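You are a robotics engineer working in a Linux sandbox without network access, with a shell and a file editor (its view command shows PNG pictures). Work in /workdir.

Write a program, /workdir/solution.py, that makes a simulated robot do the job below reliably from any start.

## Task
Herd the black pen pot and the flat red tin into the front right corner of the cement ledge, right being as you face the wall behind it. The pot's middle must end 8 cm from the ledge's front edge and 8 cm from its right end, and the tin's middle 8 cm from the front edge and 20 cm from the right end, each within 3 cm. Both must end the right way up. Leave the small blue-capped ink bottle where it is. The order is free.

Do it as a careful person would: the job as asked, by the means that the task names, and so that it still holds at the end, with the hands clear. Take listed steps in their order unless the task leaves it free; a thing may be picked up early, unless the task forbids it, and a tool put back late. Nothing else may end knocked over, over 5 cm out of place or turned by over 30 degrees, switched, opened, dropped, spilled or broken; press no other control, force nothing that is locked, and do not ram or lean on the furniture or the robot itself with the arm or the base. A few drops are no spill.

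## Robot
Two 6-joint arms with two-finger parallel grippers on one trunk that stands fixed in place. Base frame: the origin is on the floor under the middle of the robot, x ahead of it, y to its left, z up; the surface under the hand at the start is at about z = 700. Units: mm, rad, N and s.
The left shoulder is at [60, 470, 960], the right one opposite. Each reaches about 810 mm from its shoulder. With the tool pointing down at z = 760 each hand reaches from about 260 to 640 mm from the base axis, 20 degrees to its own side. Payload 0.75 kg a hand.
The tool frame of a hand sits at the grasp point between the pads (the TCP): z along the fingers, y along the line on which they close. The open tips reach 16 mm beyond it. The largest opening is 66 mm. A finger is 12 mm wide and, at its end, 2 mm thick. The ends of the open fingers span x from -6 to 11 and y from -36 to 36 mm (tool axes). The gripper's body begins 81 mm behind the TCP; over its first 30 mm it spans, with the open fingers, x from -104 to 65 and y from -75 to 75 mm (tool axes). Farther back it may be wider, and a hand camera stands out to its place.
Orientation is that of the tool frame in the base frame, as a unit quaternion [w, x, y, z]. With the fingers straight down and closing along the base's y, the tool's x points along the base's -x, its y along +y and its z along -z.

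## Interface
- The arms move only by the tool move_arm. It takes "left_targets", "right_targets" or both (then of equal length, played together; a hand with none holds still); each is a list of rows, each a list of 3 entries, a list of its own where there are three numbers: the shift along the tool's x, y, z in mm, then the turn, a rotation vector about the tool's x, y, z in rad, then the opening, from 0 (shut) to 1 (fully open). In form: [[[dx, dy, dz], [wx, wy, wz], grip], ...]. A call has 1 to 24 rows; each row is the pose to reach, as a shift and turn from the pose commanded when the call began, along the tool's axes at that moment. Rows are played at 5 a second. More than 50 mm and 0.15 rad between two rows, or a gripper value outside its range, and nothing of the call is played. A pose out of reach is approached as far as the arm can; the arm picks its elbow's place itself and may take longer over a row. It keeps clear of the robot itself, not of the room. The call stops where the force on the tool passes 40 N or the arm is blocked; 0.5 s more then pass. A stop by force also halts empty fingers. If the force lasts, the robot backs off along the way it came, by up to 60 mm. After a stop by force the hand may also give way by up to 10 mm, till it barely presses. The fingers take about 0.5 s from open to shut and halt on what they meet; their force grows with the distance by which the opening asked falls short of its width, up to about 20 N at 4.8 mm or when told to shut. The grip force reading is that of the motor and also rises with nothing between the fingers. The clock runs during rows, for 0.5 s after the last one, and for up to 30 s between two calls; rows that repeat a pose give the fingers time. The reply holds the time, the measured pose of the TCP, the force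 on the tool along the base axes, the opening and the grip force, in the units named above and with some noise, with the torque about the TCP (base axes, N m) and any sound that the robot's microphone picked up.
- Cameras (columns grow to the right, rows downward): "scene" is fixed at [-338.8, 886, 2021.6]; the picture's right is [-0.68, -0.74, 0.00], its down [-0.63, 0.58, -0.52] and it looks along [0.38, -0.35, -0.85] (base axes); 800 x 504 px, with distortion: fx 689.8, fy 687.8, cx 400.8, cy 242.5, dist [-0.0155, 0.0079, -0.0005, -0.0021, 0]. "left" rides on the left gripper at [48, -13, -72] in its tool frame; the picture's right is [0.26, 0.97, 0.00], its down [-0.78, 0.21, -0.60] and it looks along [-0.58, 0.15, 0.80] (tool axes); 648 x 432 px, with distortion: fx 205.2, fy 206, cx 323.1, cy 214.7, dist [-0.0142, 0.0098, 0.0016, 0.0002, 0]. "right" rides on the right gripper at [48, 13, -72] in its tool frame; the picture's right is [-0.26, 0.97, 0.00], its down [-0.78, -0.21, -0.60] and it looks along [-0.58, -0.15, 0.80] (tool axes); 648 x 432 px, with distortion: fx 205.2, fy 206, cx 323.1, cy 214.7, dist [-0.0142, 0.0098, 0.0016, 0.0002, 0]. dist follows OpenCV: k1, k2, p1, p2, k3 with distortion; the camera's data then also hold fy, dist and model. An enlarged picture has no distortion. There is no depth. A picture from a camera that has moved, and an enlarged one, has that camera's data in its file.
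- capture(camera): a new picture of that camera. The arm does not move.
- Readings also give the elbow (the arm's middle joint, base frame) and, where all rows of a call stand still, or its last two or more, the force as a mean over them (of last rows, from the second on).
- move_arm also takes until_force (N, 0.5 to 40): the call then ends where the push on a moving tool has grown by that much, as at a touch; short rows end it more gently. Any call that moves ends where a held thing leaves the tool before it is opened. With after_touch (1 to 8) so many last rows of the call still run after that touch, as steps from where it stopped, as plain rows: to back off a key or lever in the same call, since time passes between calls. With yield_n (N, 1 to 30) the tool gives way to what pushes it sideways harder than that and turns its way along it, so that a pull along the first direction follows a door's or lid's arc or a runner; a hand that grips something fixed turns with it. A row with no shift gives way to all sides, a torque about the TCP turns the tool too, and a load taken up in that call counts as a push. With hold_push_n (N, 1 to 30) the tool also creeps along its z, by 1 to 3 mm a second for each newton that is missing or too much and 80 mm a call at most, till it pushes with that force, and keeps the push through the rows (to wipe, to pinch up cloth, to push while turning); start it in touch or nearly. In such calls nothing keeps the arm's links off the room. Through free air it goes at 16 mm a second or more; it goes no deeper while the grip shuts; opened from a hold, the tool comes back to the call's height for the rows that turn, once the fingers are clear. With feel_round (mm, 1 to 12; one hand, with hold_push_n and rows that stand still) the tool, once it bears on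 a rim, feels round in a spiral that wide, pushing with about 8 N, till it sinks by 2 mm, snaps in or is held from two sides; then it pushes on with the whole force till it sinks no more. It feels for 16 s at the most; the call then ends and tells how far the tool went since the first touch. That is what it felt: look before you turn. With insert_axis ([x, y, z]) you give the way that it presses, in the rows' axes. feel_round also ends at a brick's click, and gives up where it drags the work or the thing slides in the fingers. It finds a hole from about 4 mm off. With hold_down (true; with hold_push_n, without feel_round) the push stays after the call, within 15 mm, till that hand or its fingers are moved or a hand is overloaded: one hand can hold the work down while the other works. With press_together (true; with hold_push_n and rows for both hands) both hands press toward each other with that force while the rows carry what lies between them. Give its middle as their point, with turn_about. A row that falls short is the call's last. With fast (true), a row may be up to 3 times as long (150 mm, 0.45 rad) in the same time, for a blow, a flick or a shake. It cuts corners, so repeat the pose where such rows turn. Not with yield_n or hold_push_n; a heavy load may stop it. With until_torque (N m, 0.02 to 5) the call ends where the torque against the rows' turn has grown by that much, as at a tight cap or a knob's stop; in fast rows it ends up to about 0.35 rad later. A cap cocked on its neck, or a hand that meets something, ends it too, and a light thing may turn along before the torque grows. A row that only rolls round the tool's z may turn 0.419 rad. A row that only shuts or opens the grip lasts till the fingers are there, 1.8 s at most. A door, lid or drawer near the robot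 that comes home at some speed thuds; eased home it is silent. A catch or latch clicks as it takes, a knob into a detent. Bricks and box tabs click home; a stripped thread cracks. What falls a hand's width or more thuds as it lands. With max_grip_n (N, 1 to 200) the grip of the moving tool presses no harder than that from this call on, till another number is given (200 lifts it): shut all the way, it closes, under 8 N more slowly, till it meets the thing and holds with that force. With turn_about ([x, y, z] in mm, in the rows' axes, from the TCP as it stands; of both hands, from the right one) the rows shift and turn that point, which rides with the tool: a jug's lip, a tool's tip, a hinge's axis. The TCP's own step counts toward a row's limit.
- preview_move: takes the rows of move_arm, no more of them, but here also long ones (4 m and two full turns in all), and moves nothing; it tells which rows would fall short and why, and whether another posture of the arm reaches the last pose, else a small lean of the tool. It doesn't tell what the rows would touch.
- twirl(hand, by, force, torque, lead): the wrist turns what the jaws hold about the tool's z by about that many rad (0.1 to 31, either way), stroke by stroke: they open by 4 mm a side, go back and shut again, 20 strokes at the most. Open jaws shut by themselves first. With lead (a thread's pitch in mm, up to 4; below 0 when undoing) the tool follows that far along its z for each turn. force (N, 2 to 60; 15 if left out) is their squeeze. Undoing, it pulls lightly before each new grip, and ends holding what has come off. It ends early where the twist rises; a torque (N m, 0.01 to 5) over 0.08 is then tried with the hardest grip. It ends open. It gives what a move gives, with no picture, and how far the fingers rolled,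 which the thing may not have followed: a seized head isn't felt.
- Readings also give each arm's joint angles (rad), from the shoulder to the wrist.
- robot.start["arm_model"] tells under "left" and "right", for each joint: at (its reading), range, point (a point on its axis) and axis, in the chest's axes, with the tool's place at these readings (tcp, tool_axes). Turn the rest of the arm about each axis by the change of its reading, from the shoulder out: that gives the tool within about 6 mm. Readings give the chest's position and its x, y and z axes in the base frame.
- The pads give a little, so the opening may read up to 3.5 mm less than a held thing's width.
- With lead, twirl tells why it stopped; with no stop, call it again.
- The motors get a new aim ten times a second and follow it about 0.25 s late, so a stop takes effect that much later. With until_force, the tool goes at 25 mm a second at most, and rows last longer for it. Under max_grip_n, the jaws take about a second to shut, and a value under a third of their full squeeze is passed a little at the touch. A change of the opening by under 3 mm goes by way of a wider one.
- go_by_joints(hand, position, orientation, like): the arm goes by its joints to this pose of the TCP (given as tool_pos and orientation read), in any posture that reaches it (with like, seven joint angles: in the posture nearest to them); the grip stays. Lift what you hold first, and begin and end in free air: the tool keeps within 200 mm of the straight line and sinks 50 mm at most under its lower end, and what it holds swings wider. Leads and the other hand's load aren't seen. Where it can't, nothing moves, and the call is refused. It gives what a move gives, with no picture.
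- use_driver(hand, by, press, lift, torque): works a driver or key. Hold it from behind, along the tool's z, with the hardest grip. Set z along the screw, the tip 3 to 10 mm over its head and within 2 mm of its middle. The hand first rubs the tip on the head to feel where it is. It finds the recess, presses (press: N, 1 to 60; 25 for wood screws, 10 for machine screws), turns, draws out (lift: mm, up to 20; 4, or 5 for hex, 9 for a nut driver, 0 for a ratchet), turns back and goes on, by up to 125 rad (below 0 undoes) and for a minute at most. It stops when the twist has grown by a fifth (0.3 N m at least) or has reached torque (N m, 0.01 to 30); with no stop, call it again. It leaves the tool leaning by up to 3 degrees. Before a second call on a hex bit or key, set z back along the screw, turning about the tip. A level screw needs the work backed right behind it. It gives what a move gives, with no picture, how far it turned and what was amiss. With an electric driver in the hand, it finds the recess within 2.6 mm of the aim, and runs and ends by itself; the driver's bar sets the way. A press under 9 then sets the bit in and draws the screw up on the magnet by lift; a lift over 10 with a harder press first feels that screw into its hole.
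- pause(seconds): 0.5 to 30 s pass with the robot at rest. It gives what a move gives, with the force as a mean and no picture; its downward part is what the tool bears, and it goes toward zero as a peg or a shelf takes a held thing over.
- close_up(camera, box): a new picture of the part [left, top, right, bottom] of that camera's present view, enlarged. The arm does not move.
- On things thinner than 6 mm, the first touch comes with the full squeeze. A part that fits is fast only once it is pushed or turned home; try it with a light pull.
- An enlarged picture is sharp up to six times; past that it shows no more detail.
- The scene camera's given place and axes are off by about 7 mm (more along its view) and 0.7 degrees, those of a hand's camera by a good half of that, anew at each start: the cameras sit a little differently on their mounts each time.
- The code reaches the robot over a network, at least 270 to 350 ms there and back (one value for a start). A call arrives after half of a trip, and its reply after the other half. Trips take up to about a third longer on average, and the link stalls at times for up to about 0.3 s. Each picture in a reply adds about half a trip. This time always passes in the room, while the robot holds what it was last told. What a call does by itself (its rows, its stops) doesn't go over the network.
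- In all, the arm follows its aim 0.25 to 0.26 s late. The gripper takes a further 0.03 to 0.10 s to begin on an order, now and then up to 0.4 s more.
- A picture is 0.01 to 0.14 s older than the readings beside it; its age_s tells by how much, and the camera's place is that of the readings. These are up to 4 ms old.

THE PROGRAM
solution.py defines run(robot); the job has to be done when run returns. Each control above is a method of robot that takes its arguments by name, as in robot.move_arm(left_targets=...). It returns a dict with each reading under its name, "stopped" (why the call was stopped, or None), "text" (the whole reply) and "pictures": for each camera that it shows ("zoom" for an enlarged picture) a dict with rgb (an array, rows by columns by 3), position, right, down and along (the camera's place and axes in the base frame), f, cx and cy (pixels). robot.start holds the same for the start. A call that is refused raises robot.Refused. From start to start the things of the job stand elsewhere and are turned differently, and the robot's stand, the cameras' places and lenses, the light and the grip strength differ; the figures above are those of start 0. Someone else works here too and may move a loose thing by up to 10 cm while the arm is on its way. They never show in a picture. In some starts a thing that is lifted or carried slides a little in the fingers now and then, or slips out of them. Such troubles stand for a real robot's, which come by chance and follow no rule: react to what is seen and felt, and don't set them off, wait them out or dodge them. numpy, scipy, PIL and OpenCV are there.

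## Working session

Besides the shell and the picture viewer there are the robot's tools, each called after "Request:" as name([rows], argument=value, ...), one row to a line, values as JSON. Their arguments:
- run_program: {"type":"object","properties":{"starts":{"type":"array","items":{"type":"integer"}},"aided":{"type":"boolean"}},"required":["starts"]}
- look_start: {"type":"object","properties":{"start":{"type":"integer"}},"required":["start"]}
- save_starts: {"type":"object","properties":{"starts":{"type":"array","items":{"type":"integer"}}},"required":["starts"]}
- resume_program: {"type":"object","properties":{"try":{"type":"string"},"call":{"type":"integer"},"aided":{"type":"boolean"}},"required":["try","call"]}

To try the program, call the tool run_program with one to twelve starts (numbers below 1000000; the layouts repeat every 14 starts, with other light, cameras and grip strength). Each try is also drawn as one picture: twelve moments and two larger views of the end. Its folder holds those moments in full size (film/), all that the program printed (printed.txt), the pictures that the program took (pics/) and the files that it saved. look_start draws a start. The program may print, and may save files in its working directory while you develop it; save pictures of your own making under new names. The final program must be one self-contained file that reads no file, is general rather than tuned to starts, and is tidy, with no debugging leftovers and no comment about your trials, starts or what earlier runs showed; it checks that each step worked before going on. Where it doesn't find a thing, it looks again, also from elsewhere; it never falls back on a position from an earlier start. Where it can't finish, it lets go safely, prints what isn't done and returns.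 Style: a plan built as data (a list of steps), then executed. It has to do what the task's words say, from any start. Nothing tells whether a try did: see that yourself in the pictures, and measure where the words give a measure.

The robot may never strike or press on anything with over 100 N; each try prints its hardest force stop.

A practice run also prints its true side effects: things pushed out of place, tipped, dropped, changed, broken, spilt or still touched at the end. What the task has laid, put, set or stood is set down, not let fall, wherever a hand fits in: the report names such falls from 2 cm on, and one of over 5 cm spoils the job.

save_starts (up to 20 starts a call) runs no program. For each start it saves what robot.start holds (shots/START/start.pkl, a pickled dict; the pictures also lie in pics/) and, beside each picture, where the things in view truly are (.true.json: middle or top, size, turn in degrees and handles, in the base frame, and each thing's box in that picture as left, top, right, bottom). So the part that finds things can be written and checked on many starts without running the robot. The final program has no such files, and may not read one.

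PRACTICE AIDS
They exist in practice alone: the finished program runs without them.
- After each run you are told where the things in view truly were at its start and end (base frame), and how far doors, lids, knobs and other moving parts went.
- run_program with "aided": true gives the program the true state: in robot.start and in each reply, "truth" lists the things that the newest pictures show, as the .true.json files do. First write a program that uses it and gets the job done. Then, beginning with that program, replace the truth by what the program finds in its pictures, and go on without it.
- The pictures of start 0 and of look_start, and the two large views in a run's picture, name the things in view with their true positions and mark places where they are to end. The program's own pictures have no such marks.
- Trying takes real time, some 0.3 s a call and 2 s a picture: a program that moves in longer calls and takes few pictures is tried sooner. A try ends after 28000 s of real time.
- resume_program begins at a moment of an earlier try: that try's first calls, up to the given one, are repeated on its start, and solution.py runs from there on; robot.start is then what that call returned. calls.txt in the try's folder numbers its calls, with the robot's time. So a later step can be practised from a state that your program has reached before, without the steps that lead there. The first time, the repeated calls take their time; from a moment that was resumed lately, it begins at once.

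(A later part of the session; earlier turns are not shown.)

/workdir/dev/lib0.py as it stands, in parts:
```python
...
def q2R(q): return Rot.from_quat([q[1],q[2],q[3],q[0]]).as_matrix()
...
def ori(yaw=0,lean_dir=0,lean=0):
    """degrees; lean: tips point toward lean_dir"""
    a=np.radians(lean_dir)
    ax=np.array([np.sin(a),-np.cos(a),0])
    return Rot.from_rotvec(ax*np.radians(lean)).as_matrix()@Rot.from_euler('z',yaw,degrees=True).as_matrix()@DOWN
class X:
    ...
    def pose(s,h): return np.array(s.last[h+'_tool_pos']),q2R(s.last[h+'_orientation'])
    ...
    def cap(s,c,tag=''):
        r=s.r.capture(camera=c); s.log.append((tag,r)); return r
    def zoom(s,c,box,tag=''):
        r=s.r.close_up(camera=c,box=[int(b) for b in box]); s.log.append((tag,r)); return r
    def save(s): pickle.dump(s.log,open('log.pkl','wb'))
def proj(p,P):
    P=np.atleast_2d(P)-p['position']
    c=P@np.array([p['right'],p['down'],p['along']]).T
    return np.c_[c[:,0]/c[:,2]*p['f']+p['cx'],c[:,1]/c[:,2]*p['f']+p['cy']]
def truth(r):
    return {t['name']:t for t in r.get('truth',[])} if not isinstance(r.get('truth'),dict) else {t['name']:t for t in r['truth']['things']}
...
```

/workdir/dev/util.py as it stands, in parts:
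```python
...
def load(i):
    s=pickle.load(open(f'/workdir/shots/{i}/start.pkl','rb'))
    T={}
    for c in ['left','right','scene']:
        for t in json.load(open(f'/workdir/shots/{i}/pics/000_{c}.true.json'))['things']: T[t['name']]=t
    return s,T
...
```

```bash
cd /workdir; python3 -c "
import pickle,cv2,numpy as np
L=pickle.load(open('runs/007_start3/log.pkl','rb'))
ims=[]
for t,r in L:
    print([t['centre'] for t in r['truth'] if t['name'].startswith('pot')],r.get('right_tool_pos'),r.get('clock'),r.get('right_joint angles'))
    for c,p in r['pictures'].items():
      if c=='zoom':
        im=p['rgb'][:,:,::-1]
        ims.append(cv2.resize((255*(im/255.)**.6).astype(np.uint8),None,fx=.6,fy=.6))
cv2.imwrite('/tmp/a.png',np.vstack([np.hstack(ims[:2]),np.hstack(ims[2:4])]))
"
```

```text
[[594.0, -80.0, 749.0]] [323.1, -717.4, 962.9] 0.0 [-0.756, 0.079, 0.0, 1.803, 0.0, 1.299, -0.756]
[[594.0, -80.0, 749.0]] [398.3, -254.1, 944.9] 3.3 [0.578, 0.202, 0.0, 1.698, -0.019, 1.246, 0.585]
[[594.0, -80.0, 749.0]] [590.5, -82.0, 873.8] 5.8 [0.632, 0.904, 0.0, 0.817, -0.003, 0.965, 0.005]
[[574.0, -24.0, 749.0]] [592.0, -80.4, 848.9] 7.0 [0.632, 0.923, 0.0, 0.873, 0.0, 0.867, 0.005]
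[[569.0, -9.0, 749.0]] None None None
[[569.0, -9.0, 749.0]] [591.0, -81.9, 785.7] 10.0 [0.632, 1.005, 0.0, 0.934, 0.0, 0.721, 0.003]
[[569.0, -9.0, 749.0]] None None None
[[569.0, -9.0, 749.0]] [570.5, -88.9, 757.8] 12.4 [0.642, 1.004, 0.0, 1.021, -0.002, 0.693, 0.012]
[[569.0, -9.0, 749.0]] [559.6, -83.2, 780.2] 14.6 [0.667, 0.922, 0.0, 1.117, -0.04, 0.642, 0.065]
[[569.0, -9.0, 749.0]] [545.6, -82.7, 784.5] 16.3 [0.681, 0.867, 0.0, 1.213, -0.045, 0.583, 0.084]
[[569.0, -9.0, 749.0]] None None None
[[569.0, -9.0, 749.0]] [531.7, -83.0, 785.0] 18.6 [0.696, 0.834, 0.0, 1.276, -0.058, 0.562, 0.108]
[[569.0, -9.0, 749.0]] [515.5, -82.8, 784.0] 20.5 [0.717, 0.799, 0.0, 1.349, -0.079, 0.527, 0.143]
[[569.0, -9.0, 749.0]] [499.5, -82.8, 782.6] 22.3 [0.74, 0.768, 0.0, 1.421, -0.106, 0.489, 0.201]
[[569.0, -9.0, 749.0]] [486.6, -82.4, 784.7] 23.9 [0.759, 0.737, 0.0, 1.478, -0.141, 0.461, 0.243]
[[569.0, -9.0, 749.0]] None None None
[[569.0, -9.0, 749.0]] [505.3, -77.1, 804.1] 26.3 [0.738, 0.737, 0.0, 1.41, -0.099, 0.492, 0.182]
[[569.0, -9.0, 749.0]] [501.8, -85.2, 850.1] 29.0 [0.733, 0.667, 0.0, 1.342, -0.075, 0.714, 0.145]
```

View /tmp/a.png

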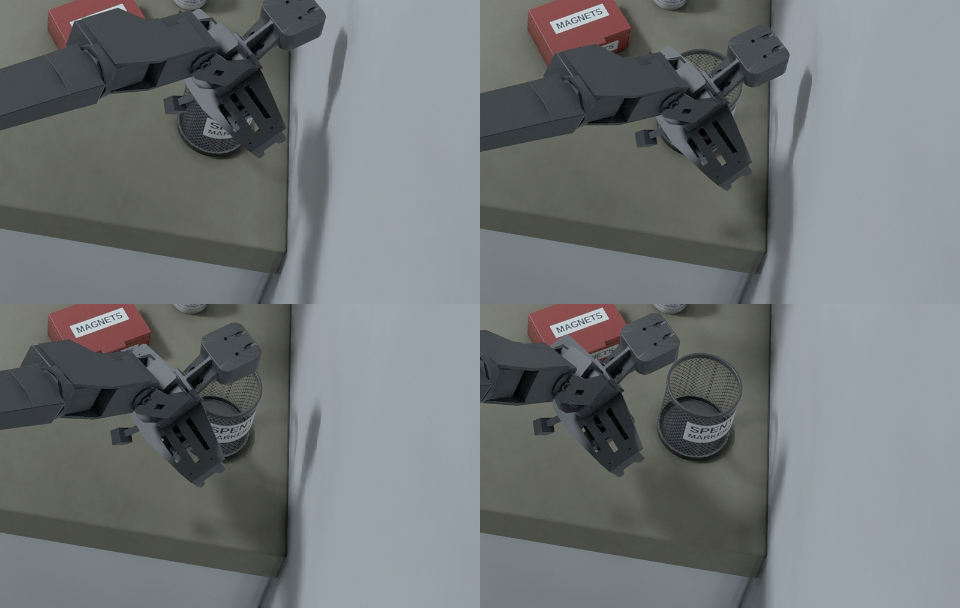

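```bash
cd /workdir; cat >> dev/lib0.py <<'E'
def rx(a): c,s=np.cos(a),np.sin(a); return np.array([[1,0,0],[0,c,-s],[0,s,c]])
def ry(a): c,s=np.cos(a),np.sin(a); return np.array([[c,0,s],[0,1,0],[-s,0,c]])
def rz(a): c,s=np.cos(a),np.sin(a); return np.array([[c,-s,0],[s,c,0],[0,0,1]])
CT=np.array([[0,0,1.],[0,1,0],[-1,0,0]])
L1=np.hypot(300,60); A1=np.arctan2(60,300); L2=300.; L3=199.7
def fk(h,q):
    s=1 if h=='right' else -1
    S=np.array([60,-470*s,960.]); B=rz(s*q[0])
    E=S+B@ry(q[1]+A1)@[0,0,L1]; F=B@ry(q[1]+q[2]-np.pi/2); W=E+F@[L2,0,0]
    R=F@rx(s*q[3])@ry(q[4])@rx(s*q[5])@CT
    return W+R[:,2]*L3,R
def ik(h,p,R):
    s=1 if h=='right' else -1
    S=np.array([60,-470*s,960.]); W=p-R[:,2]*L3-S
    a=np.arctan2(W[1],W[0]); r=np.hypot(W[0],W[1]); d=np.linalg.norm(W)
    if d>L1+L2: return None
    el=np.arctan2(W[2],r)
    b1=np.arccos((L1**2+d*d-L2**2)/(2*L1*d)); b2=np.arccos((L2**2+d*d-L1**2)/(2*L2*d))
    q1=np.pi/2-el-b1-A1; pitch=b2-el
    M=(rz(a)@ry(pitch)).T@R@CT.T
    q5=np.arccos(M[0,0]); q4=np.arctan2(M[1,0],-M[2,0]); q6=np.arctan2(M[0,1],M[0,2])
    return np.array([s*a,q1,pitch-q1+np.pi/2,s*q4,q5,s*q6])
def R2q(R):
    q=Rot.from_matrix(R).as_quat(); return [q[3],q[0],q[1],q[2]]
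def qm(r,h): return np.delete(np.array(r[h+'_joint angles']),2)
E
python3 -c "
import sys; sys.path.insert(0,'dev')
from lib0 import *
import pickle
for f in ['007_start3','005_start5']:
  L=pickle.load(open(f'runs/{f}/log.pkl','rb'))
  for t,r in L[::3]:
    if 'clock' not in r: continue
    for h in ['left','right']:
        q=qm(r,h); p,R=fk(h,q); Rm=q2R(r[h+'_orientation'])
        print(h,(Rm.T@(p-r[h+'_tool_pos'])).round(1),Rot.from_matrix(R@Rm.T).magnitude().round(3),(ik(h,p,R)-q).round(3))
" | head -20
cat dev/lib0.py > solution.py; cat >> solution.py <<'E'
def run(robot):
    x=X(robot)
    rng=np.random.default_rng(int(robot.start['left_tool_pos'][0]*10))
    D=[]
    print(robot.preview_move(left_targets=[[[0,0,0],[0,0,0],1.]])['text'])
    print(robot.preview_move(left_targets=[[[-900,0,0],[0,0,0],1.]])['text'])
    for h,s in(('left',-1),('right',1)):
        p=np.array(robot.start[h+'_tool_pos']); R=ori()
        D.append((h,'start',p,R,robot.start))
        p=np.array([400,-s*250,930.])
        r=robot.go_by_joints(hand=h,position=p.tolist(),orientation=R2q(R)); D.append((h,'gbj',p,R,r))
        for k in range(30):
            while True:
                p1=np.array([rng.uniform(300,540),-s*rng.uniform(50,300),rng.uniform(850,950)])
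                if k%3: p1=p+rng.normal(size=3)*20
                hd=np.degrees(np.arctan2(p1[1]+470*s,p1[0]-60))
                R1=ori(hd+rng.uniform(-30,30),hd+rng.uniform(-30,30),rng.uniform(0,25)) if k%3==0 else R
                q=ik(h,p1,R1)
                if q is not None and q[2]>.75 and 845<p1[2] and 290<p1[0]<545: break
            d=R.T@(p1-p); w=Rot.from_matrix(R.T@R1).as_rotvec()
            n=int(max(np.ceil(np.linalg.norm(d)/(30 if k%3==0 else 10)),np.ceil(np.linalg.norm(w)/.14),1))
            r=robot.move_arm(**{h+'_targets':[[(d*min(1,j/n)).tolist(),(w*min(1,j/n)).tolist(),1.] for j in range(1,n+2)]})
            p,R=p1,R1
            D.append((h,'mv',p,R,r))
        r=robot.go_by_joints(hand=h,position=[350,-s*400,1000],orientation=R2q(ori()))
    pickle.dump([(a,b,c,d,{k:v for k,v in r.items() if k!='pictures'}) for a,b,c,d,r in D],open('D.pkl','wb'))
E
```

```text
Traceback (most recent call last):
  File "<string>", line 11, in <module>
    print(h,(Rm.T@(p-r[h+'_tool_pos'])).round(1),Rot.from_matrix(R@Rm.T).magnitude().round(3),(ik(h,p,R)-q).round(3))
                                                 ^^^^^^^^^^^^^^^^^^^^^^^^^^^^^^^^^^^^^^^^^
AttributeError: 'float' object has no attribute 'round'
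```

Request:
run_program(starts=[3,5], aided=true)

```text
start 3: the program ran to its end; ended at 121 s after 66 calls; force stops 0; side effects: none; picture: runs/008_start3/film.png
truly, at the start (base frame, mm): pot for spent markers middle [594.0, -80.0, 749.0], turned -65.0 degrees; cement ledge top [444.0, 419.0, 700.0], turned -90.0 degrees; magnet tin middle [424.0, 87.0, 717.0], turned -57.0 degrees; magnet tin lid middle [425.0, 86.0, 740.0], turned to -0.0 degrees (shut 0.0, open 105.0); refill pot cap middle [530.0, 171.0, 752.0], turned -90.0 degrees; ink refill pot middle [530.0, 171.0, 728.0], turned -90.0 degrees
truly, at the end (base frame, mm): pot for spent markers middle [594.0, -80.0, 749.0], turned -65.0 degrees; cement ledge top [444.0, 419.0, 700.0], turned -90.0 degrees; magnet tin middle [424.0, 87.0, 717.0], turned -57.0 degrees; refill pot cap middle [530.0, 171.0, 752.0], turned -90.0 degrees; ink refill pot middle [530.0, 171.0, 728.0], turned -90.0 degrees; magnet tin lid middle [425.0, 86.0, 740.0], turned to -0.0 degrees (shut 0.0, open 105.0); water cooler bottle middle [490.0, 800.0, 942.0], turned -90.0 degrees
truly, parts that move: magnet tin lid turns from 0 (shut) to 105 (open) degrees: -0 at the start, -0 to -0 on the way, -0 at the end
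every row is in reach
left hand would fall short: row 1 (row 1: the arm is stretched; short by 747.0 mm and 0.0 rad; no clear posture reaches the last pose from here)

start 5: the program ran to its end; ended at 119 s after 66 calls; force stops 0; side effects: none; picture: runs/008_start5/film.png
truly, at the start (base frame, mm): pot for spent markers middle [577.0, 146.0, 749.0], turned 2.0 degrees; cement ledge top [444.0, 420.0, 700.0], turned -90.0 degrees; magnet tin middle [425.0, 198.0, 717.0], turned 49.0 degrees; magnet tin lid middle [426.0, 199.0, 740.0], turned to -0.0 degrees (shut 0.0, open 105.0); refill pot cap middle [584.0, 270.0, 752.0], turned -90.0 degrees; ink refill pot middle [584.0, 270.0, 728.0], turned -90.0 degrees
truly, at the end (base frame, mm): pot for spent markers middle [577.0, 146.0, 749.0], turned 2.0 degrees; cement ledge top [444.0, 420.0, 700.0], turned -90.0 degrees; magnet tin middle [425.0, 198.0, 717.0], turned 49.0 degrees; magnet tin lid middle [426.0, 199.0, 740.0], turned to -0.0 degrees (shut 0.0, open 105.0); refill pot cap middle [584.0, 270.0, 752.0], turned -90.0 degrees; ink refill pot middle [584.0, 270.0, 728.0], turned -90.0 degrees; water cooler bottle middle [490.0, 800.0, 942.0], turned -90.0 degrees
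truly, parts that move: magnet tin lid turns from 0 (shut) to 105 (open) degrees: -0 at the start, -0 to -0 on the way, -0 at the end
every row is in reach
left hand would fall short: row 1 (row 1: the arm is stretched; short by 717.0 mm and 0.0 rad; no clear posture reaches the last pose from here)
```

```bash
cd /workdir; cat > /tmp/f.py <<'E'
import sys; sys.path.insert(0,'dev')
from lib0 import *
import pickle
np.set_printoptions(suppress=True,linewidth=200)
from PIL import Image, ImageDraw
import cv2
im=np.full((1000,1800,3),255,np.uint8)
row=0
for f in ['008_start3','008_start5']:
  D=pickle.load(open(f'runs/{f}/D.pkl','rb'))
  for hh in ['left','right']:
    E=[];dq=[];prev=None
    for h,tag,p,R,r in D:
        if h!=hh: continue
        q=qm(r,h); pf,Rf=fk(h,q); Rm=q2R(r[h+'_orientation']); pm=np.array(r[h+'_tool_pos'])
        if tag!='mv': print(f,h,tag,'fk-read',(Rm.T@(pf-pm)).round(1),round(Rot.from_matrix(Rf@Rm.T).magnitude(),3),'err',(pm-p).round(1),(ik(h,p,R)-ik(h,pm,Rm)).round(3),r[h+'_contact_force'])
        q=ik(h,pm,Rm)
        if prev is not None: E.append(ik(h,p,R)-q); dq.append(q-prev)
        prev=q
    E=np.array(E);dq=np.array(dq)
    for j in range(6):
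        ox,oy=150+300*j,125+250*row
        cv2.line(im,(ox-140,oy),(ox+140,oy),(0,0,0));cv2.line(im,(ox,oy-120),(ox,oy+120),(0,0,0))
        for g in(-.02,-.01,.01,.02): cv2.line(im,(ox-140,oy-int(g*4000)),(ox+140,oy-int(g*4000)),(220,220,220))
        for a,b in zip(dq[:,j],E[:,j]): cv2.circle(im,(int(ox+130*np.tanh(a*10)),int(oy-b*4000)),3,(0,0,255),-1)
    row+=1
cv2.imwrite('/tmp/a.png',cv2.resize(im,None,fx=.7,fy=.7,interpolation=cv2.INTER_AREA))
E
python3 /tmp/f.py
```

```text
008_start3 left start fk-read [-0.4 -0.4 -0.4] 0.001 err [0. 0. 0.] [ 0.001 -0.008  0.012 -0.003 -0.016  0.004] [-0.7, 0.8, 0.0]
008_start3 left gbj fk-read [ 0.1 -0.6 -0. ] 0.002 err [ -1.4  -0.9 -15.1] [-0.002 -0.042  0.007 -0.003 -0.006 -0.005] [15.4, -11.1, 0.1]
008_start3 right start fk-read [ 0.3 -0.4 -0. ] 0.003 err [0. 0. 0.] [ 0.001 -0.023  0.029 -0.001 -0.043  0.001] [-0.7, -0.4, 0.1]
008_start3 right gbj fk-read [-0.1  0.   0.1] 0.002 err [-2.7 -4.2 -4.4] [ 0.005 -0.003 -0.012 -0.    -0.004  0.005] [-9.9, -7.7, -0.1]
008_start5 left start fk-read [-0.2 -0.1 -0.3] 0.001 err [0. 0. 0.] [-0.    -0.006  0.008  0.    -0.011 -0.   ] [-0.3, -0.2, -0.8]
008_start5 left gbj fk-read [ 0.1 -0.2  0.3] 0.001 err [0.7 1.9 0.3] [ 0.006 -0.     0.002 -0.002 -0.005  0.005] [3.5, -0.6, 6.0]
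008_start5 right start fk-read [-0.6  0.4  0.5] 0.002 err [0. 0. 0.] [ 0.    -0.008  0.012 -0.    -0.016  0.   ] [1.0, -0.1, 0.7]
008_start5 right gbj fk-read [-0.5  0.5 -0. ] 0.004 err [ -2.1   0.9 -14.2] [-0.004 -0.035  0.    -0.001  0.    -0.003] [11.4, 8.3, 0.0]
```

View /tmp/a.png

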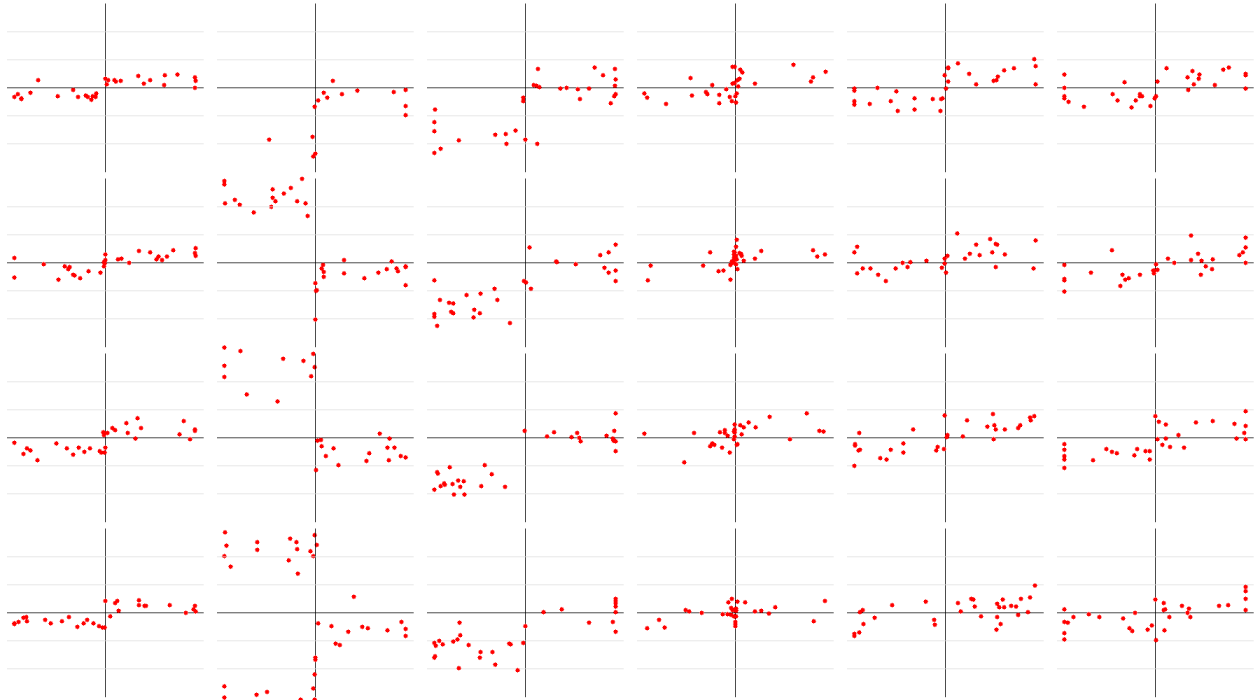

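```bash
cd /workdir; cat > /tmp/f.py <<'E'
import sys; sys.path.insert(0,'dev')
from lib0 import *
import pickle
np.set_printoptions(suppress=True,linewidth=200,precision=4)
for f in ['008_start3','008_start5']:
  D=pickle.load(open(f'runs/{f}/D.pkl','rb'))
  for hh in ['left','right']:
    E=[];dq=[];prev=None;G=[]
    for h,tag,p,R,r in D:
        if h!=hh: continue
        q=qm(r,h)
        if prev is not None:
            E.append(ik(h,p,R)-q); dq.append(q-prev)
            re=L1*np.sin(q[1]+A1); rw=L2*np.cos(q[1]+q[2]-np.pi/2); rt=L3*np.cos(q[1]+q[2]-np.pi/2+q[4])
            G.append([re,rw,rt])
        prev=q
    E=np.array(E);dq=np.array(dq);G=np.array(G)
    print(f,hh)
    for j,g in((1,(G[:,0]+.55*G[:,1]+.2*G[:,2])/400),(2,(G[:,1]+.4*G[:,2])/300),(0,1),(3,1),(4,1),(5,1)):
        g=g*np.ones(len(E))
        out=''
        for s in(-1,1):
            m=(dq[:,j]*s>.01)&(abs(dq[:,j])<.2)
            e=E[m,j]
            out+=' | n %d mean %.4f sd %.4f  scaled %.4f sd %.4f'%(m.sum(),e.mean(),e.std(),(e/g[m]).mean(),(e/g[m]).std())
        print('  ',j,out)
E
python3 /tmp/f.py 2>/dev/null
```

```text
008_start3 left
   1  | n 13 mean -0.0398 sd 0.0065  scaled -0.0529 sd 0.0087 | n 5 mean -0.0032 sd 0.0020  scaled -0.0037 sd 0.0020
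   2  | n 6 mean -0.0156 sd 0.0026  scaled -0.0159 sd 0.0026 | n 12 mean 0.0018 sd 0.0066  scaled 0.0019 sd 0.0069
   0  | n 14 mean -0.0022 sd 0.0018  scaled -0.0022 sd 0.0018 | n 9 mean 0.0027 sd 0.0010  scaled 0.0027 sd 0.0010
   3  | n 8 mean -0.0021 sd 0.0024  scaled -0.0021 sd 0.0024 | n 4 mean 0.0035 sd 0.0012  scaled 0.0035 sd 0.0012
   4  | n 9 mean -0.0060 sd 0.0029  scaled -0.0060 sd 0.0029 | n 8 mean 0.0032 sd 0.0022  scaled 0.0032 sd 0.0022
   5  | n 10 mean -0.0024 sd 0.0023  scaled -0.0024 sd 0.0023 | n 10 mean 0.0046 sd 0.0020  scaled 0.0046 sd 0.0020
008_start3 right
   1  | n 5 mean -0.0413 sd 0.0071  scaled -0.0561 sd 0.0037 | n 9 mean -0.0039 sd 0.0016  scaled -0.0048 sd 0.0019
   2  | n 14 mean -0.0139 sd 0.0044  scaled -0.0146 sd 0.0042 | n 7 mean 0.0021 sd 0.0019  scaled 0.0022 sd 0.0020
   0  | n 9 mean -0.0033 sd 0.0020  scaled -0.0033 sd 0.0020 | n 10 mean 0.0019 sd 0.0014  scaled 0.0019 sd 0.0014
   3  | n 6 mean -0.0021 sd 0.0027  scaled -0.0021 sd 0.0027 | n 4 mean 0.0026 sd 0.0016  scaled 0.0026 sd 0.0016
   4  | n 10 mean -0.0039 sd 0.0028  scaled -0.0039 sd 0.0028 | n 12 mean 0.0038 sd 0.0033  scaled 0.0038 sd 0.0033
   5  | n 7 mean -0.0031 sd 0.0029  scaled -0.0031 sd 0.0029 | n 11 mean 0.0017 sd 0.0035  scaled 0.0017 sd 0.0035
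008_start5 left
   1  | n 8 mean -0.0427 sd 0.0045  scaled -0.0513 sd 0.0030 | n 11 mean -0.0064 sd 0.0034  scaled -0.0069 sd 0.0033
   2  | n 15 mean -0.0138 sd 0.0034  scaled -0.0147 sd 0.0040 | n 8 mean 0.0022 sd 0.0017  scaled 0.0023 sd 0.0018
   0  | n 10 mean -0.0048 sd 0.0015  scaled -0.0048 sd 0.0015 | n 8 mean 0.0030 sd 0.0026  scaled 0.0030 sd 0.0026
   3  | n 9 mean -0.0015 sd 0.0036  scaled -0.0015 sd 0.0036 | n 6 mean 0.0037 sd 0.0033  scaled 0.0037 sd 0.0033
   4  | n 10 mean -0.0051 sd 0.0031  scaled -0.0051 sd 0.0031 | n 12 mean 0.0027 sd 0.0026  scaled 0.0027 sd 0.0026
   5  | n 7 mean -0.0038 sd 0.0025  scaled -0.0038 sd 0.0025 | n 9 mean 0.0021 sd 0.0031  scaled 0.0021 sd 0.0031
008_start5 right
   1  | n 9 mean -0.0396 sd 0.0071  scaled -0.0505 sd 0.0033 | n 9 mean -0.0070 sd 0.0045  scaled -0.0071 sd 0.0049
   2  | n 14 mean -0.0100 sd 0.0040  scaled -0.0104 sd 0.0042 | n 3 mean 0.0027 sd 0.0024  scaled 0.0029 sd 0.0026
   0  | n 12 mean -0.0030 sd 0.0015  scaled -0.0030 sd 0.0015 | n 9 mean 0.0022 sd 0.0017  scaled 0.0022 sd 0.0017
   3  | n 7 mean -0.0013 sd 0.0033  scaled -0.0013 sd 0.0033 | n 6 mean 0.0003 sd 0.0016  scaled 0.0003 sd 0.0016
   4  | n 8 mean -0.0027 sd 0.0035  scaled -0.0027 sd 0.0035 | n 19 mean 0.0001 sd 0.0025  scaled 0.0001 sd 0.0025
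   5  | n 9 mean -0.0018 sd 0.0025  scaled -0.0018 sd 0.0025 | n 9 mean 0.0008 sd 0.0022  scaled 0.0008 sd 0.0022
```

```bash
cd /workdir; cat >> dev/lib0.py <<'E'
def slack(q):
    pitch=q[1]+q[2]-np.pi/2
    re,rw,rt=L1*np.sin(q[1]+A1),L2*np.cos(pitch),L3*np.cos(pitch+q[4])
    lo=np.array([-.003,-.051*max(re+.55*rw+.2*rt,40)/400,-.013*(rw+.4*rt)/300,-.002,-.003,-.002])
    hi=np.array([.002,-.005,.002,.002,.002,.002])
    return lo,hi
class Arm:
    def __init__(s,x,h):
        s.x=x; s.h=h; s.grip=1.
        p,R=x.pose(h); s.sync(p+[0,0,10],R)
    def sync(s,p,R):
        s.x.last=s.x.r.go_by_joints(hand=s.h,position=list(map(float,p)),orientation=R2q(R),like=s.x.last[s.h+'_joint angles']); s.cmd=(np.array(p,float),R)
    def tip(s):
        p,R=s.x.pose(s.h); return p+R[:,2]*16+R[:,0]*2.5,R
    def go(s,t,R=None,grip=None,step=30,hold=1,tag='',**kw):
        p0,R0=s.x.pose(s.h)
        if R is None: R=R0
        if grip is not None: s.grip=grip
        p=np.array(t,float)-R[:,2]*16-R[:,0]*2.5
        w=Rot.from_matrix(R0.T@R).as_rotvec()
        n=int(max(np.ceil(np.linalg.norm(p-p0)/step),np.ceil(np.linalg.norm(w)/.1),1))
        q0=ik(s.h,p0,R0); e=ik(s.h,*s.cmd)-q0; C=[]
        for k in range(1,n+1):
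            q=ik(s.h,p0+(p-p0)*k/n,R0@Rot.from_rotvec(w*k/n).as_matrix())
            assert q is not None and q[2]>.3,(tag,q)
            lo,hi=slack(q); dq=q-q0
            e=np.clip(e+dq*30,lo,hi); q0=q
            c=fk(s.h,q+e)
            b=C[-1] if C else s.cmd
            if np.linalg.norm(c[0]-b[0])>48: C.append(((c[0]+b[0])/2,c[1]))
            C.append(c)
        C+=[C[-1]]*hold
        while C:
            B,C=C[:24],C[24:]
            pc,Rc=s.cmd
            rows=[[(Rc.T@(a-pc)).tolist(),Rot.from_matrix(Rc.T@b).as_rotvec().tolist(),s.grip] for a,b in B]
            s.x.last=s.x.r.move_arm(**{s.h+'_targets':rows},**kw); s.cmd=B[-1]
            s.x.log.append((tag,s.x.last))
        p1,R1=s.x.pose(s.h); r=s.x.last
        T=truth(r)
        print(tag,s.h[0],'t',r['clock'],'tip',s.tip()[0].round(0),'err',(p1-p).round(0),'F',np.round(r[s.h+'_contact_force']),r['stopped'] or '',[(t['centre'],t.get('yaw'),t.get('tilt')) for n,t in T.items() if n==s.x.watch])
E
cat dev/lib0.py > solution.py; cat >> solution.py <<'E'
POT='pot for spent markers'
def run(robot):
    x=X(robot); x.watch=POT
    sc=robot.start['pictures']['scene']
    def z(P):
        u=proj(sc,np.array(P))[0]
        x.zoom('scene',[u[0]-130,u[1]-90,u[0]+130,u[1]+90])
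    A=Arm(x,'right')
    pot=lambda: np.array(truth(x.last)[POT]['centre'])
    c=pot()
    R=ori(36,36,28)
    A.go([400,-250,950],ori(),0.)
    A.go([c[0],c[1],830],R); A.go([c[0],c[1],830],R,hold=8); c=pot()
    R=ori(40,40,33)
    A.go([c[0]+5,c[1]+5,830],R); x.cap('right')
    A.go([c[0]+5,c[1]+5,772],R,step=10); z(c); x.cap('right')
    for k in range(1,9):
        A.go([c[0]-12*k,c[1],772],R,step=4)
        if k in(4,8): z(c)
    A.go([c[0]-75,c[1],772],R,step=5)
    A.go([c[0]-75,c[1],860],R,step=10)
    x.save()
E
```

```text
(no output)
```

Request:
run_program(starts=[3], aided=true)

```text
start 3: the program ran to its end; ended at 37 s after 21 calls; force stops 0; side effects: none; picture: runs/009_start3/film.png
truly, at the start (base frame, mm): pot for spent markers middle [594.0, -80.0, 749.0], turned -65.0 degrees; cement ledge top [444.0, 419.0, 700.0], turned -90.0 degrees; magnet tin middle [424.0, 87.0, 717.0], turned -57.0 degrees; magnet tin lid middle [425.0, 86.0, 740.0], turned to -0.0 degrees (shut 0.0, open 105.0); refill pot cap middle [530.0, 171.0, 752.0], turned -90.0 degrees; ink refill pot middle [530.0, 171.0, 728.0], turned -90.0 degrees
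truly, at the end (base frame, mm): pot for spent markers middle [571.0, -77.0, 749.0], turned -58.0 degrees; cement ledge top [444.0, 419.0, 700.0], turned -90.0 degrees; magnet tin middle [424.0, 87.0, 717.0], turned -57.0 degrees; magnet tin lid middle [425.0, 86.0, 740.0], turned to -0.0 degrees (shut 0.0, open 105.0); refill pot cap middle [530.0, 171.0, 752.0], turned -90.0 degrees; ink refill pot middle [530.0, 171.0, 728.0], turned -90.0 degrees
truly, parts that move: magnet tin lid turns from 0 (shut) to 105 (open) degrees: -0 at the start, -0 to -0 on the way, -0 at the end
 r t 5.2 tip [ 400. -250.  952.] err [ 0. -0.  2.] F [-12.  -8.  -3.]  [([594.0, -80.0, 749.0], -65.0, 0)]
 r t 8.3 tip [594. -81. 830.] err [ 0. -1.  0.] F [-18. -13.   1.]  [([594.0, -80.0, 749.0], -65.0, 0)]
 r t 11.0 tip [594. -80. 830.] err [ 0.  0. -0.] F [10.  8. -1.]  [([594.0, -80.0, 749.0], -65.0, 0)]
 r t 12.4 tip [599. -76. 831.] err [-0. -1.  2.] F [16. 12. -5.]  [([594.0, -80.0, 749.0], -65.0, 0)]
 r t 15.2 tip [598. -74. 771.] err [-1.  1. -1.] F [-1. -0.  6.]  [([593.0, -80.0, 749.0], -65.0, 1)]
 r t 18.2 tip [583. -81. 774.] err [ 1. -1.  2.] F [20. 13. -7.]  [([583.0, -77.0, 750.0], -57.0, 2)]
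 r t 20.1 tip [571. -81. 775.] err [ 1. -1.  3.] F [18. 13. -8.]  [([576.0, -76.0, 753.0], -55.0, 7)]
 r t 21.9 tip [559. -81. 774.] err [ 1. -1.  2.] F [18. 12. -8.]  [([570.0, -76.0, 757.0], -55.0, 13)]
 r t 23.8 tip [547. -81. 774.] err [ 1. -1.  2.] F [17. 12. -8.]  [([564.0, -76.0, 759.0], -57.0, 19)]
 r t 26.1 tip [534. -81. 773.] err [-0. -1.  1.] F [16. 12. -8.]  [([558.0, -77.0, 761.0], -59.0, 25)]
 r t 27.8 tip [522. -81. 772.] err [-0. -1. -0.] F [16. 12. -7.]  [([552.0, -77.0, 762.0], -60.0, 30)]
 r t 29.6 tip [511. -81. 773.] err [ 1. -0.  1.] F [14. 11. -8.]  [([548.0, -77.0, 762.0], -61.0, 34)]
 r t 31.4 tip [498. -80. 772.] err [ 0. -0. -0.] F [13. 11. -8.]  [([541.0, -77.0, 762.0], -63.0, 40)]
 r t 34.0 tip [519. -80. 771.] err [ 0.  0. -1.] F [-14. -10.   4.]  [([550.0, -77.0, 762.0], -61.0, 32)]
 r t 36.9 tip [519. -81. 862.] err [-0. -1.  2.] F [-0.  0. -9.]  [([571.0, -77.0, 749.0], -58.0, 0)]
```

```bash
cd /workdir; cat dev/lib0.py > solution.py; cat >> solution.py <<'E'
POT='pot for spent markers'
def run(robot):
    x=X(robot); x.watch=POT
    sc=robot.start['pictures']['scene']
    def z(P):
        u=proj(sc,np.array(P))[0]
        x.zoom('scene',[u[0]-130,u[1]-90,u[0]+130,u[1]+90])
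    A=Arm(x,'right')
    pot=lambda: np.array(truth(x.last)[POT]['centre'])
    A.go([400,-200,950],ori(),.65)
    for name,R,h,back,op in(('rim lean',ori(0,40,27),772,68,.65),('straddle',ori(90,40,20),768,42,.4),('rim vert',ori(0,90,12),760,60,.65),('deep vert',ori(0,90,0),728,62,.7),('low',ori(0,180,22),720,52,.7)):
        c=pot(); print(name)
        A.go([c[0]+back,c[1],830],R,op,hold=8); c=pot()
        A.go([c[0]+back,c[1],830],R); 
        A.go([c[0]+back,c[1],h],R,step=10); x.cap('right')
        for k in range(1,4):
            A.go([c[0]+back-20*k,c[1],h],R,step=5)
        z(pot()); x.cap('right')
        A.go([c[0]+back-52,c[1],h],R,step=5)
        A.go([c[0]+back-52,c[1],830],R,step=15)
    x.save()
E
```

```text
(no output)
```

Request:
run_program(starts=[16], aided=true)

```text
start 16: the program ran to its end; ended at 98 s after 58 calls; force stops 0; side effects: none; picture: runs/010_start16/film.png
truly, at the start (base frame, mm): pot for spent markers middle [516.0, -58.0, 749.0], turned -45.0 degrees; cement ledge top [444.0, 369.0, 700.0], turned -90.0 degrees; magnet tin middle [421.0, 102.0, 717.0], turned 55.0 degrees; refill pot cap middle [530.0, 189.0, 752.0], turned -90.0 degrees; magnet tin lid middle [422.0, 103.0, 740.0], turned to -0.0 degrees (shut 0.0, open 105.0); ink refill pot middle [530.0, 189.0, 728.0], turned -90.0 degrees
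truly, at the end (base frame, mm): pot for spent markers middle [308.0, -70.0, 749.0], turned -30.0 degrees; cement ledge top [444.0, 369.0, 700.0], turned -90.0 degrees; magnet tin middle [421.0, 102.0, 717.0], turned 55.0 degrees; refill pot cap middle [530.0, 189.0, 752.0], turned -90.0 degrees; magnet tin lid middle [422.0, 103.0, 740.0], turned to -0.0 degrees (shut 0.0, open 105.0); ink refill pot middle [530.0, 189.0, 728.0], turned -90.0 degrees
truly, parts that move: magnet tin lid turns from 0 (shut) to 105 (open) degrees: -0 at the start, -0 to -0 on the way, -0 at the end
-57.0, 749.0], -48.0, 0)]
rim vert
 r t 47.0 tip [495. -58. 828.] err [ 0. -1. -2.] F [-18. -14.   1.]  [([435.0, -57.0, 749.0], -48.0, 0)]
 r t 48.1 tip [496. -57. 831.] err [ 1. -0.  1.] F [16. 14. -4.]  [([435.0, -57.0, 749.0], -48.0, 0)]
 r t 50.8 tip [494. -58. 758.] err [-1. -1. -2.] F [3. 1. 4.]  [([435.0, -57.0, 749.0], -48.0, 0)]
 r t 53.0 tip [476. -58. 762.] err [ 1. -1.  2.] F [20. 16. -6.]  [([430.0, -58.0, 749.0], -47.0, 0)]
 r t 55.0 tip [457. -57. 764.] err [ 2. -0.  4.] F [18. 16. -6.]  [([413.0, -62.0, 749.0], -43.0, 0)]
 r t 57.0 tip [437. -57. 764.] err [ 2. -0.  4.] F [17. 15. -5.]  [([395.0, -65.0, 749.0], -39.0, 0)]
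 r t 59.2 tip [442. -57. 760.] err [-1. -0. -0.] F [-15. -13.   3.]  [([395.0, -65.0, 749.0], -39.0, 0)]
 r t 61.2 tip [445. -57. 833.] err [2. 0. 3.] F [-1.  0. -8.]  [([395.0, -65.0, 749.0], -39.0, 0)]
deep vert
 r t 64.2 tip [457. -65. 829.] err [ 0.  0. -1.] F [-17. -18.   0.]  [([395.0, -65.0, 749.0], -39.0, 0)]
 r t 65.4 tip [458. -64. 834.] err [1. 1. 4.] F [-16. -16.  -2.]  [([395.0, -65.0, 749.0], -39.0, 0)]
 r t 68.6 tip [456. -66. 726.] err [-1. -1. -2.] F [-17. -16.   5.]  [([395.0, -65.0, 749.0], -39.0, 0)]
 r t 70.9 tip [438. -65. 731.] err [1. 0. 3.] F [18. 19. -7.]  [([390.0, -67.0, 749.0], -36.0, 0)]
 r t 72.8 tip [419. -65. 731.] err [ 2. -0.  3.] F [16. 16. -7.]  [([372.0, -68.0, 749.0], -32.0, 0)]
 r t 74.8 tip [398. -64. 732.] err [1. 1. 4.] F [14. 15. -6.]  [([351.0, -68.0, 749.0], -32.0, 0)]
 r t 77.1 tip [404. -65. 727.] err [-1. -0. -2.] F [-14. -15.   4.]  [([351.0, -68.0, 749.0], -32.0, 0)]
 r t 79.5 tip [406. -66. 832.] err [ 1. -1.  2.] F [-0.  0. -7.]  [([351.0, -68.0, 749.0], -32.0, 0)]
low
 r t 82.7 tip [404. -69. 828.] err [ 1. -1. -2.] F [-21. -18.   1.]  [([351.0, -68.0, 749.0], -32.0, 0)]
 r t 83.9 tip [404. -69. 828.] err [ 1. -1. -1.] F [3. 2. 4.]  [([351.0, -68.0, 749.0], -32.0, 0)]
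 r t 87.1 tip [403. -69. 718.] err [-1. -1. -2.] F [-15. -14.   6.]  [([351.0, -68.0, 749.0], -32.0, 0)]
 r t 89.3 tip [385. -68. 722.] err [2. 0. 2.] F [21. 20. -8.]  [([347.0, -70.0, 749.0], -31.0, 0)]
 r t 91.3 tip [365. -69. 723.] err [ 1. -1.  3.] F [18. 18. -8.]  [([327.0, -72.0, 749.0], -30.0, 0)]
 r t 93.3 tip [345. -67. 723.] err [2. 1. 3.] F [ 8.  8. -7.]  [([308.0, -71.0, 749.0], -30.0, 0)]
 r t 95.6 tip [350. -69. 718.] err [-1. -1. -2.] F [-15. -15.   5.]  [([308.0, -70.0, 749.0], -30.0, 0)]
 r t 98.2 tip [352. -69. 832.] err [ 1. -1.  2.] F [-0. -0. -7.]  [([308.0, -70.0, 749.0], -30.0, 0)]
```

```bash
cd /workdir; head -20 runs/010_start16/printed.txt | cut -c1-130; cat > dev/sheet.py <<'E'
import sys,pickle,cv2,numpy as np
def sheet(ims,cols,w=480,out='/tmp/a.png',g=.6):
    T=[]
    for im in ims:
        im=(255*(im[:,:,::-1]/255.)**g).astype(np.uint8)
        T.append(cv2.resize(im,(w,int(w*2/3)),interpolation=cv2.INTER_AREA))
    while len(T)%cols: T.append(T[0]*0)
    cv2.imwrite(out,np.vstack([np.hstack(T[i:i+cols]) for i in range(0,len(T),cols)]))
E
python3 -c "
import sys; sys.path.insert(0,'dev')
from sheet import *
L=pickle.load(open('runs/010_start16/log.pkl','rb'))
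ims=[p['rgb'] for t,r in L[1:] for p in r['pictures'].values()]
sheet(ims[:6]+ims[9:12],3)
"
```

```text
 r t 2.3 tip [ 399. -200.  950.] err [-1. -0.  0.] F [-13. -10.  -4.]  [([516.0, -58.0, 749.0], -45.0, 0)]
rim lean
 r t 6.5 tip [583. -58. 829.] err [-1.  0. -1.] F [-18. -13.   2.]  [([516.0, -58.0, 749.0], -45.0, 0)]
 r t 7.7 tip [583. -58. 829.] err [-1.  0. -1.] F [-17. -11.   3.]  [([516.0, -58.0, 749.0], -45.0, 0)]
 r t 9.9 tip [582. -60. 767.] err [-2. -2. -5.] F [-0. -0.  4.]  [([516.0, -58.0, 749.0], -45.0, 0)]
 r t 12.2 tip [565. -58. 775.] err [ 1. -0.  3.] F [21. 16. -6.]  [([510.0, -58.0, 749.0], -43.0, 0)]
 r t 14.2 tip [547. -58. 780.] err [ 3. -0.  7.] F [20. 14. -5.]  [([496.0, -59.0, 749.0], -41.0, 0)]
 r t 16.2 tip [528. -58. 782.] err [ 4. -0. 10.] F [16. 13. -2.]  [([479.0, -61.0, 749.0], -39.0, 0)]
 r t 18.6 tip [534. -56. 779.] err [2. 2. 6.] F [-14. -11.   7.]  [([481.0, -60.0, 751.0], -39.0, 3)]
 r t 20.6 tip [534. -59. 834.] err [ 1. -1.  3.] F [-1. -0. -8.]  [([479.0, -61.0, 749.0], -39.0, 0)]
straddle
 r t 26.2 tip [521. -61. 828.] err [ 0. -0. -2.] F [-4. -6.  2.]  [([479.0, -61.0, 749.0], -39.0, 0)]
 r t 27.4 tip [521. -62. 832.] err [-0. -1.  2.] F [20. 15. -4.]  [([479.0, -61.0, 749.0], -39.0, 0)]
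 r t 29.8 tip [519. -63. 765.] err [-2. -2. -3.] F [3. 3. 5.]  [([479.0, -61.0, 749.0], -39.0, 0)]
 r t 32.1 tip [503. -63. 770.] err [ 2. -2.  2.] F [18. 15. -6.]  [([473.0, -61.0, 749.0], -40.0, 0)]
 r t 34.1 tip [482. -62. 771.] err [ 1. -1.  3.] F [16. 14. -6.]  [([454.0, -60.0, 749.0], -45.0, 0)]
 r t 36.1 tip [463. -61. 771.] err [ 2. -0.  3.] F [12. 14. -6.]  [([435.0, -57.0, 749.0], -48.0, 0)]
 r t 38.4 tip [468. -61. 767.] err [-1. -0. -1.] F [-14. -12.   3.]  [([435.0, -57.0, 749.0], -48.0, 0)]
 r t 40.4 tip [470. -61. 832.] err [ 1. -0.  2.] F [-1.  0. -7.]  [([435.0, -57.0, 749.0], -48.0, 0)]
rim vert
```

View /tmp/a.png

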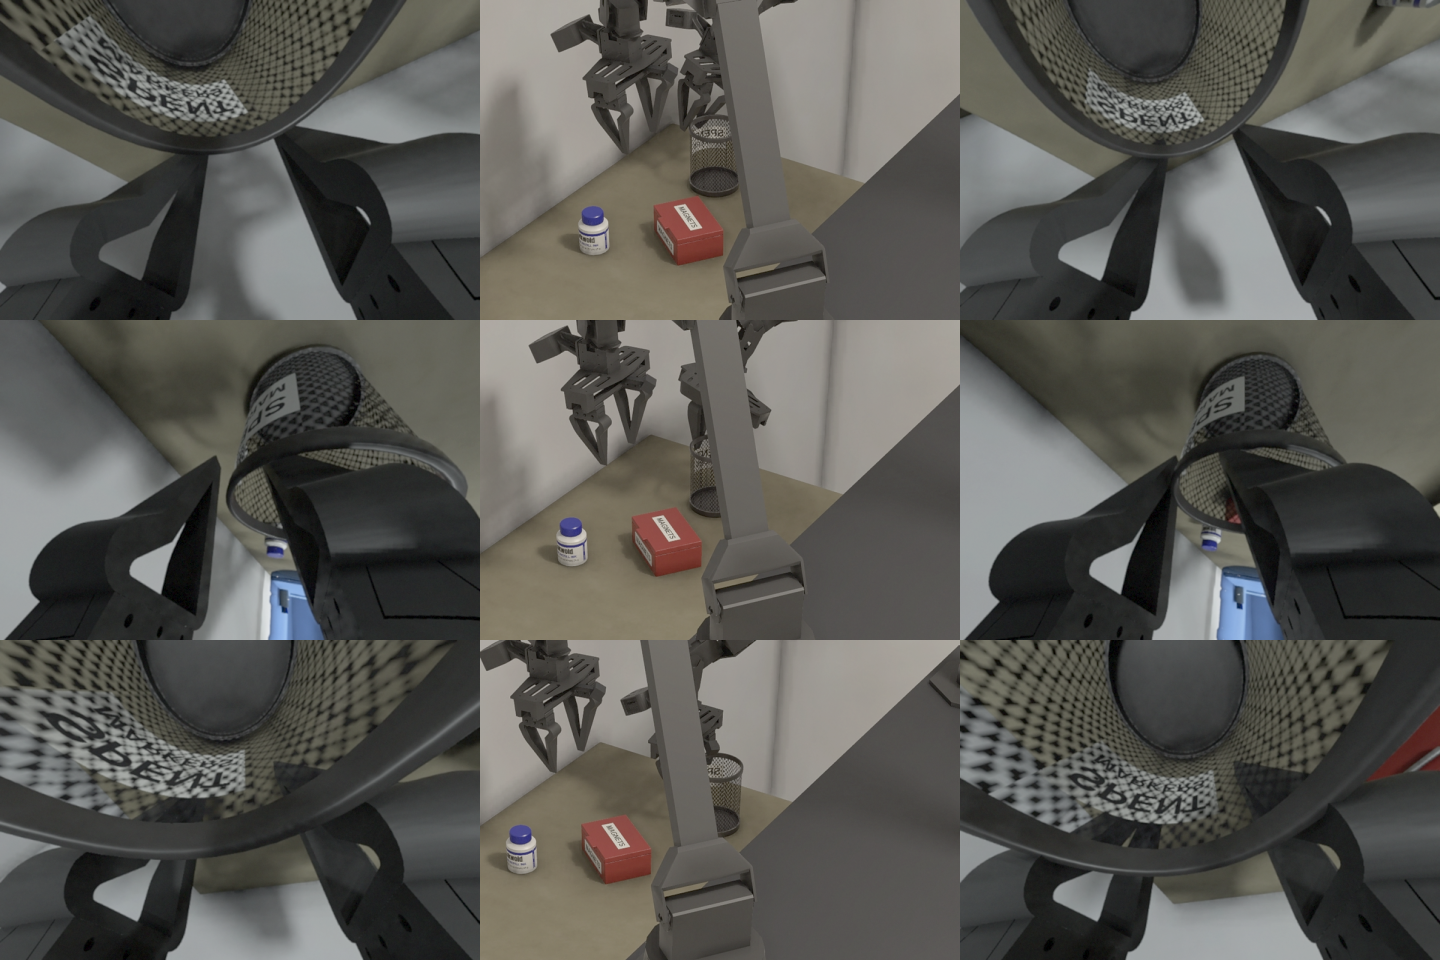

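```bash
cd /workdir; cat dev/lib0.py > solution.py; cat >> solution.py <<'E'
def run(robot):
    x=X(robot); x.watch=''
    rng=np.random.default_rng(int(robot.start['left_tool_pos'][0]*10))
    T=truth(robot.start); D=[]
    A={h:Arm(x,h) for h in('left','right')}
    def shot(h,tag):
        r=robot.capture(camera=h); T.update(truth(r))
        D.append(dict(h=h,tag=tag,pic=r['pictures'][h],read={k:v for k,v in x.last.items() if k not in('pictures','truth','text')},truth=dict(T),slack=ik(h,*A[h].cmd)-qm(x.last,h)))
    A['left'].go([350,400,1000],ori())
    for h,s in(('right',1),('left',-1)):
        a=A[h]
        for y in((-150,-30) if s>0 else(250,100)):
            for op in(1.,0.):
                a.go([300,y,990],ori(0,180,18),op,hold=3); shot(h,'survey')
        a.go([380,-s*100,980],ori(s*70,-s*90,5),1.); shot(h,'survey')
        k=0
        while k<10:
            name=['pot for spent markers','magnet tin'][k%2]
            c=np.array(T[name]['centre']); n=rng.uniform(150,290)
            if k>5: c=np.array([rng.uniform(330,480),rng.uniform(-150,200),0])
            R=ori(n-180,rng.uniform(0,360),rng.uniform(0,30))
            t=np.array([c[0]-60*np.cos(np.radians(n)),c[1]-60*np.sin(np.radians(n)),rng.uniform(835,900)])
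            q=ik(h,t-16*R[:,2],R)
            ok=q is not None and q[2]>.7 and q[4]>.5 and abs(q[3])<1 and abs(q[5])<2.6 and max((t+R@np.array(v))[0] for v in([-112,0,-115],[0,76,-89],[0,-76,-89],[0,0,0]))<630
            if not ok:
                if rng.random()<.002: k+=1
                continue
            a.go(t,R,.7); shot(h,'hover'); k+=1
        a.go([350,-s*420,1000],ori())
    pickle.dump(D,open('D.pkl','wb'))
E
sed -i 's/^        print(tag,s.h\[0\]/        if s.x.watch: print(tag,s.h[0]/' dev/lib0.py solution.py
```

```text
(no output)
```

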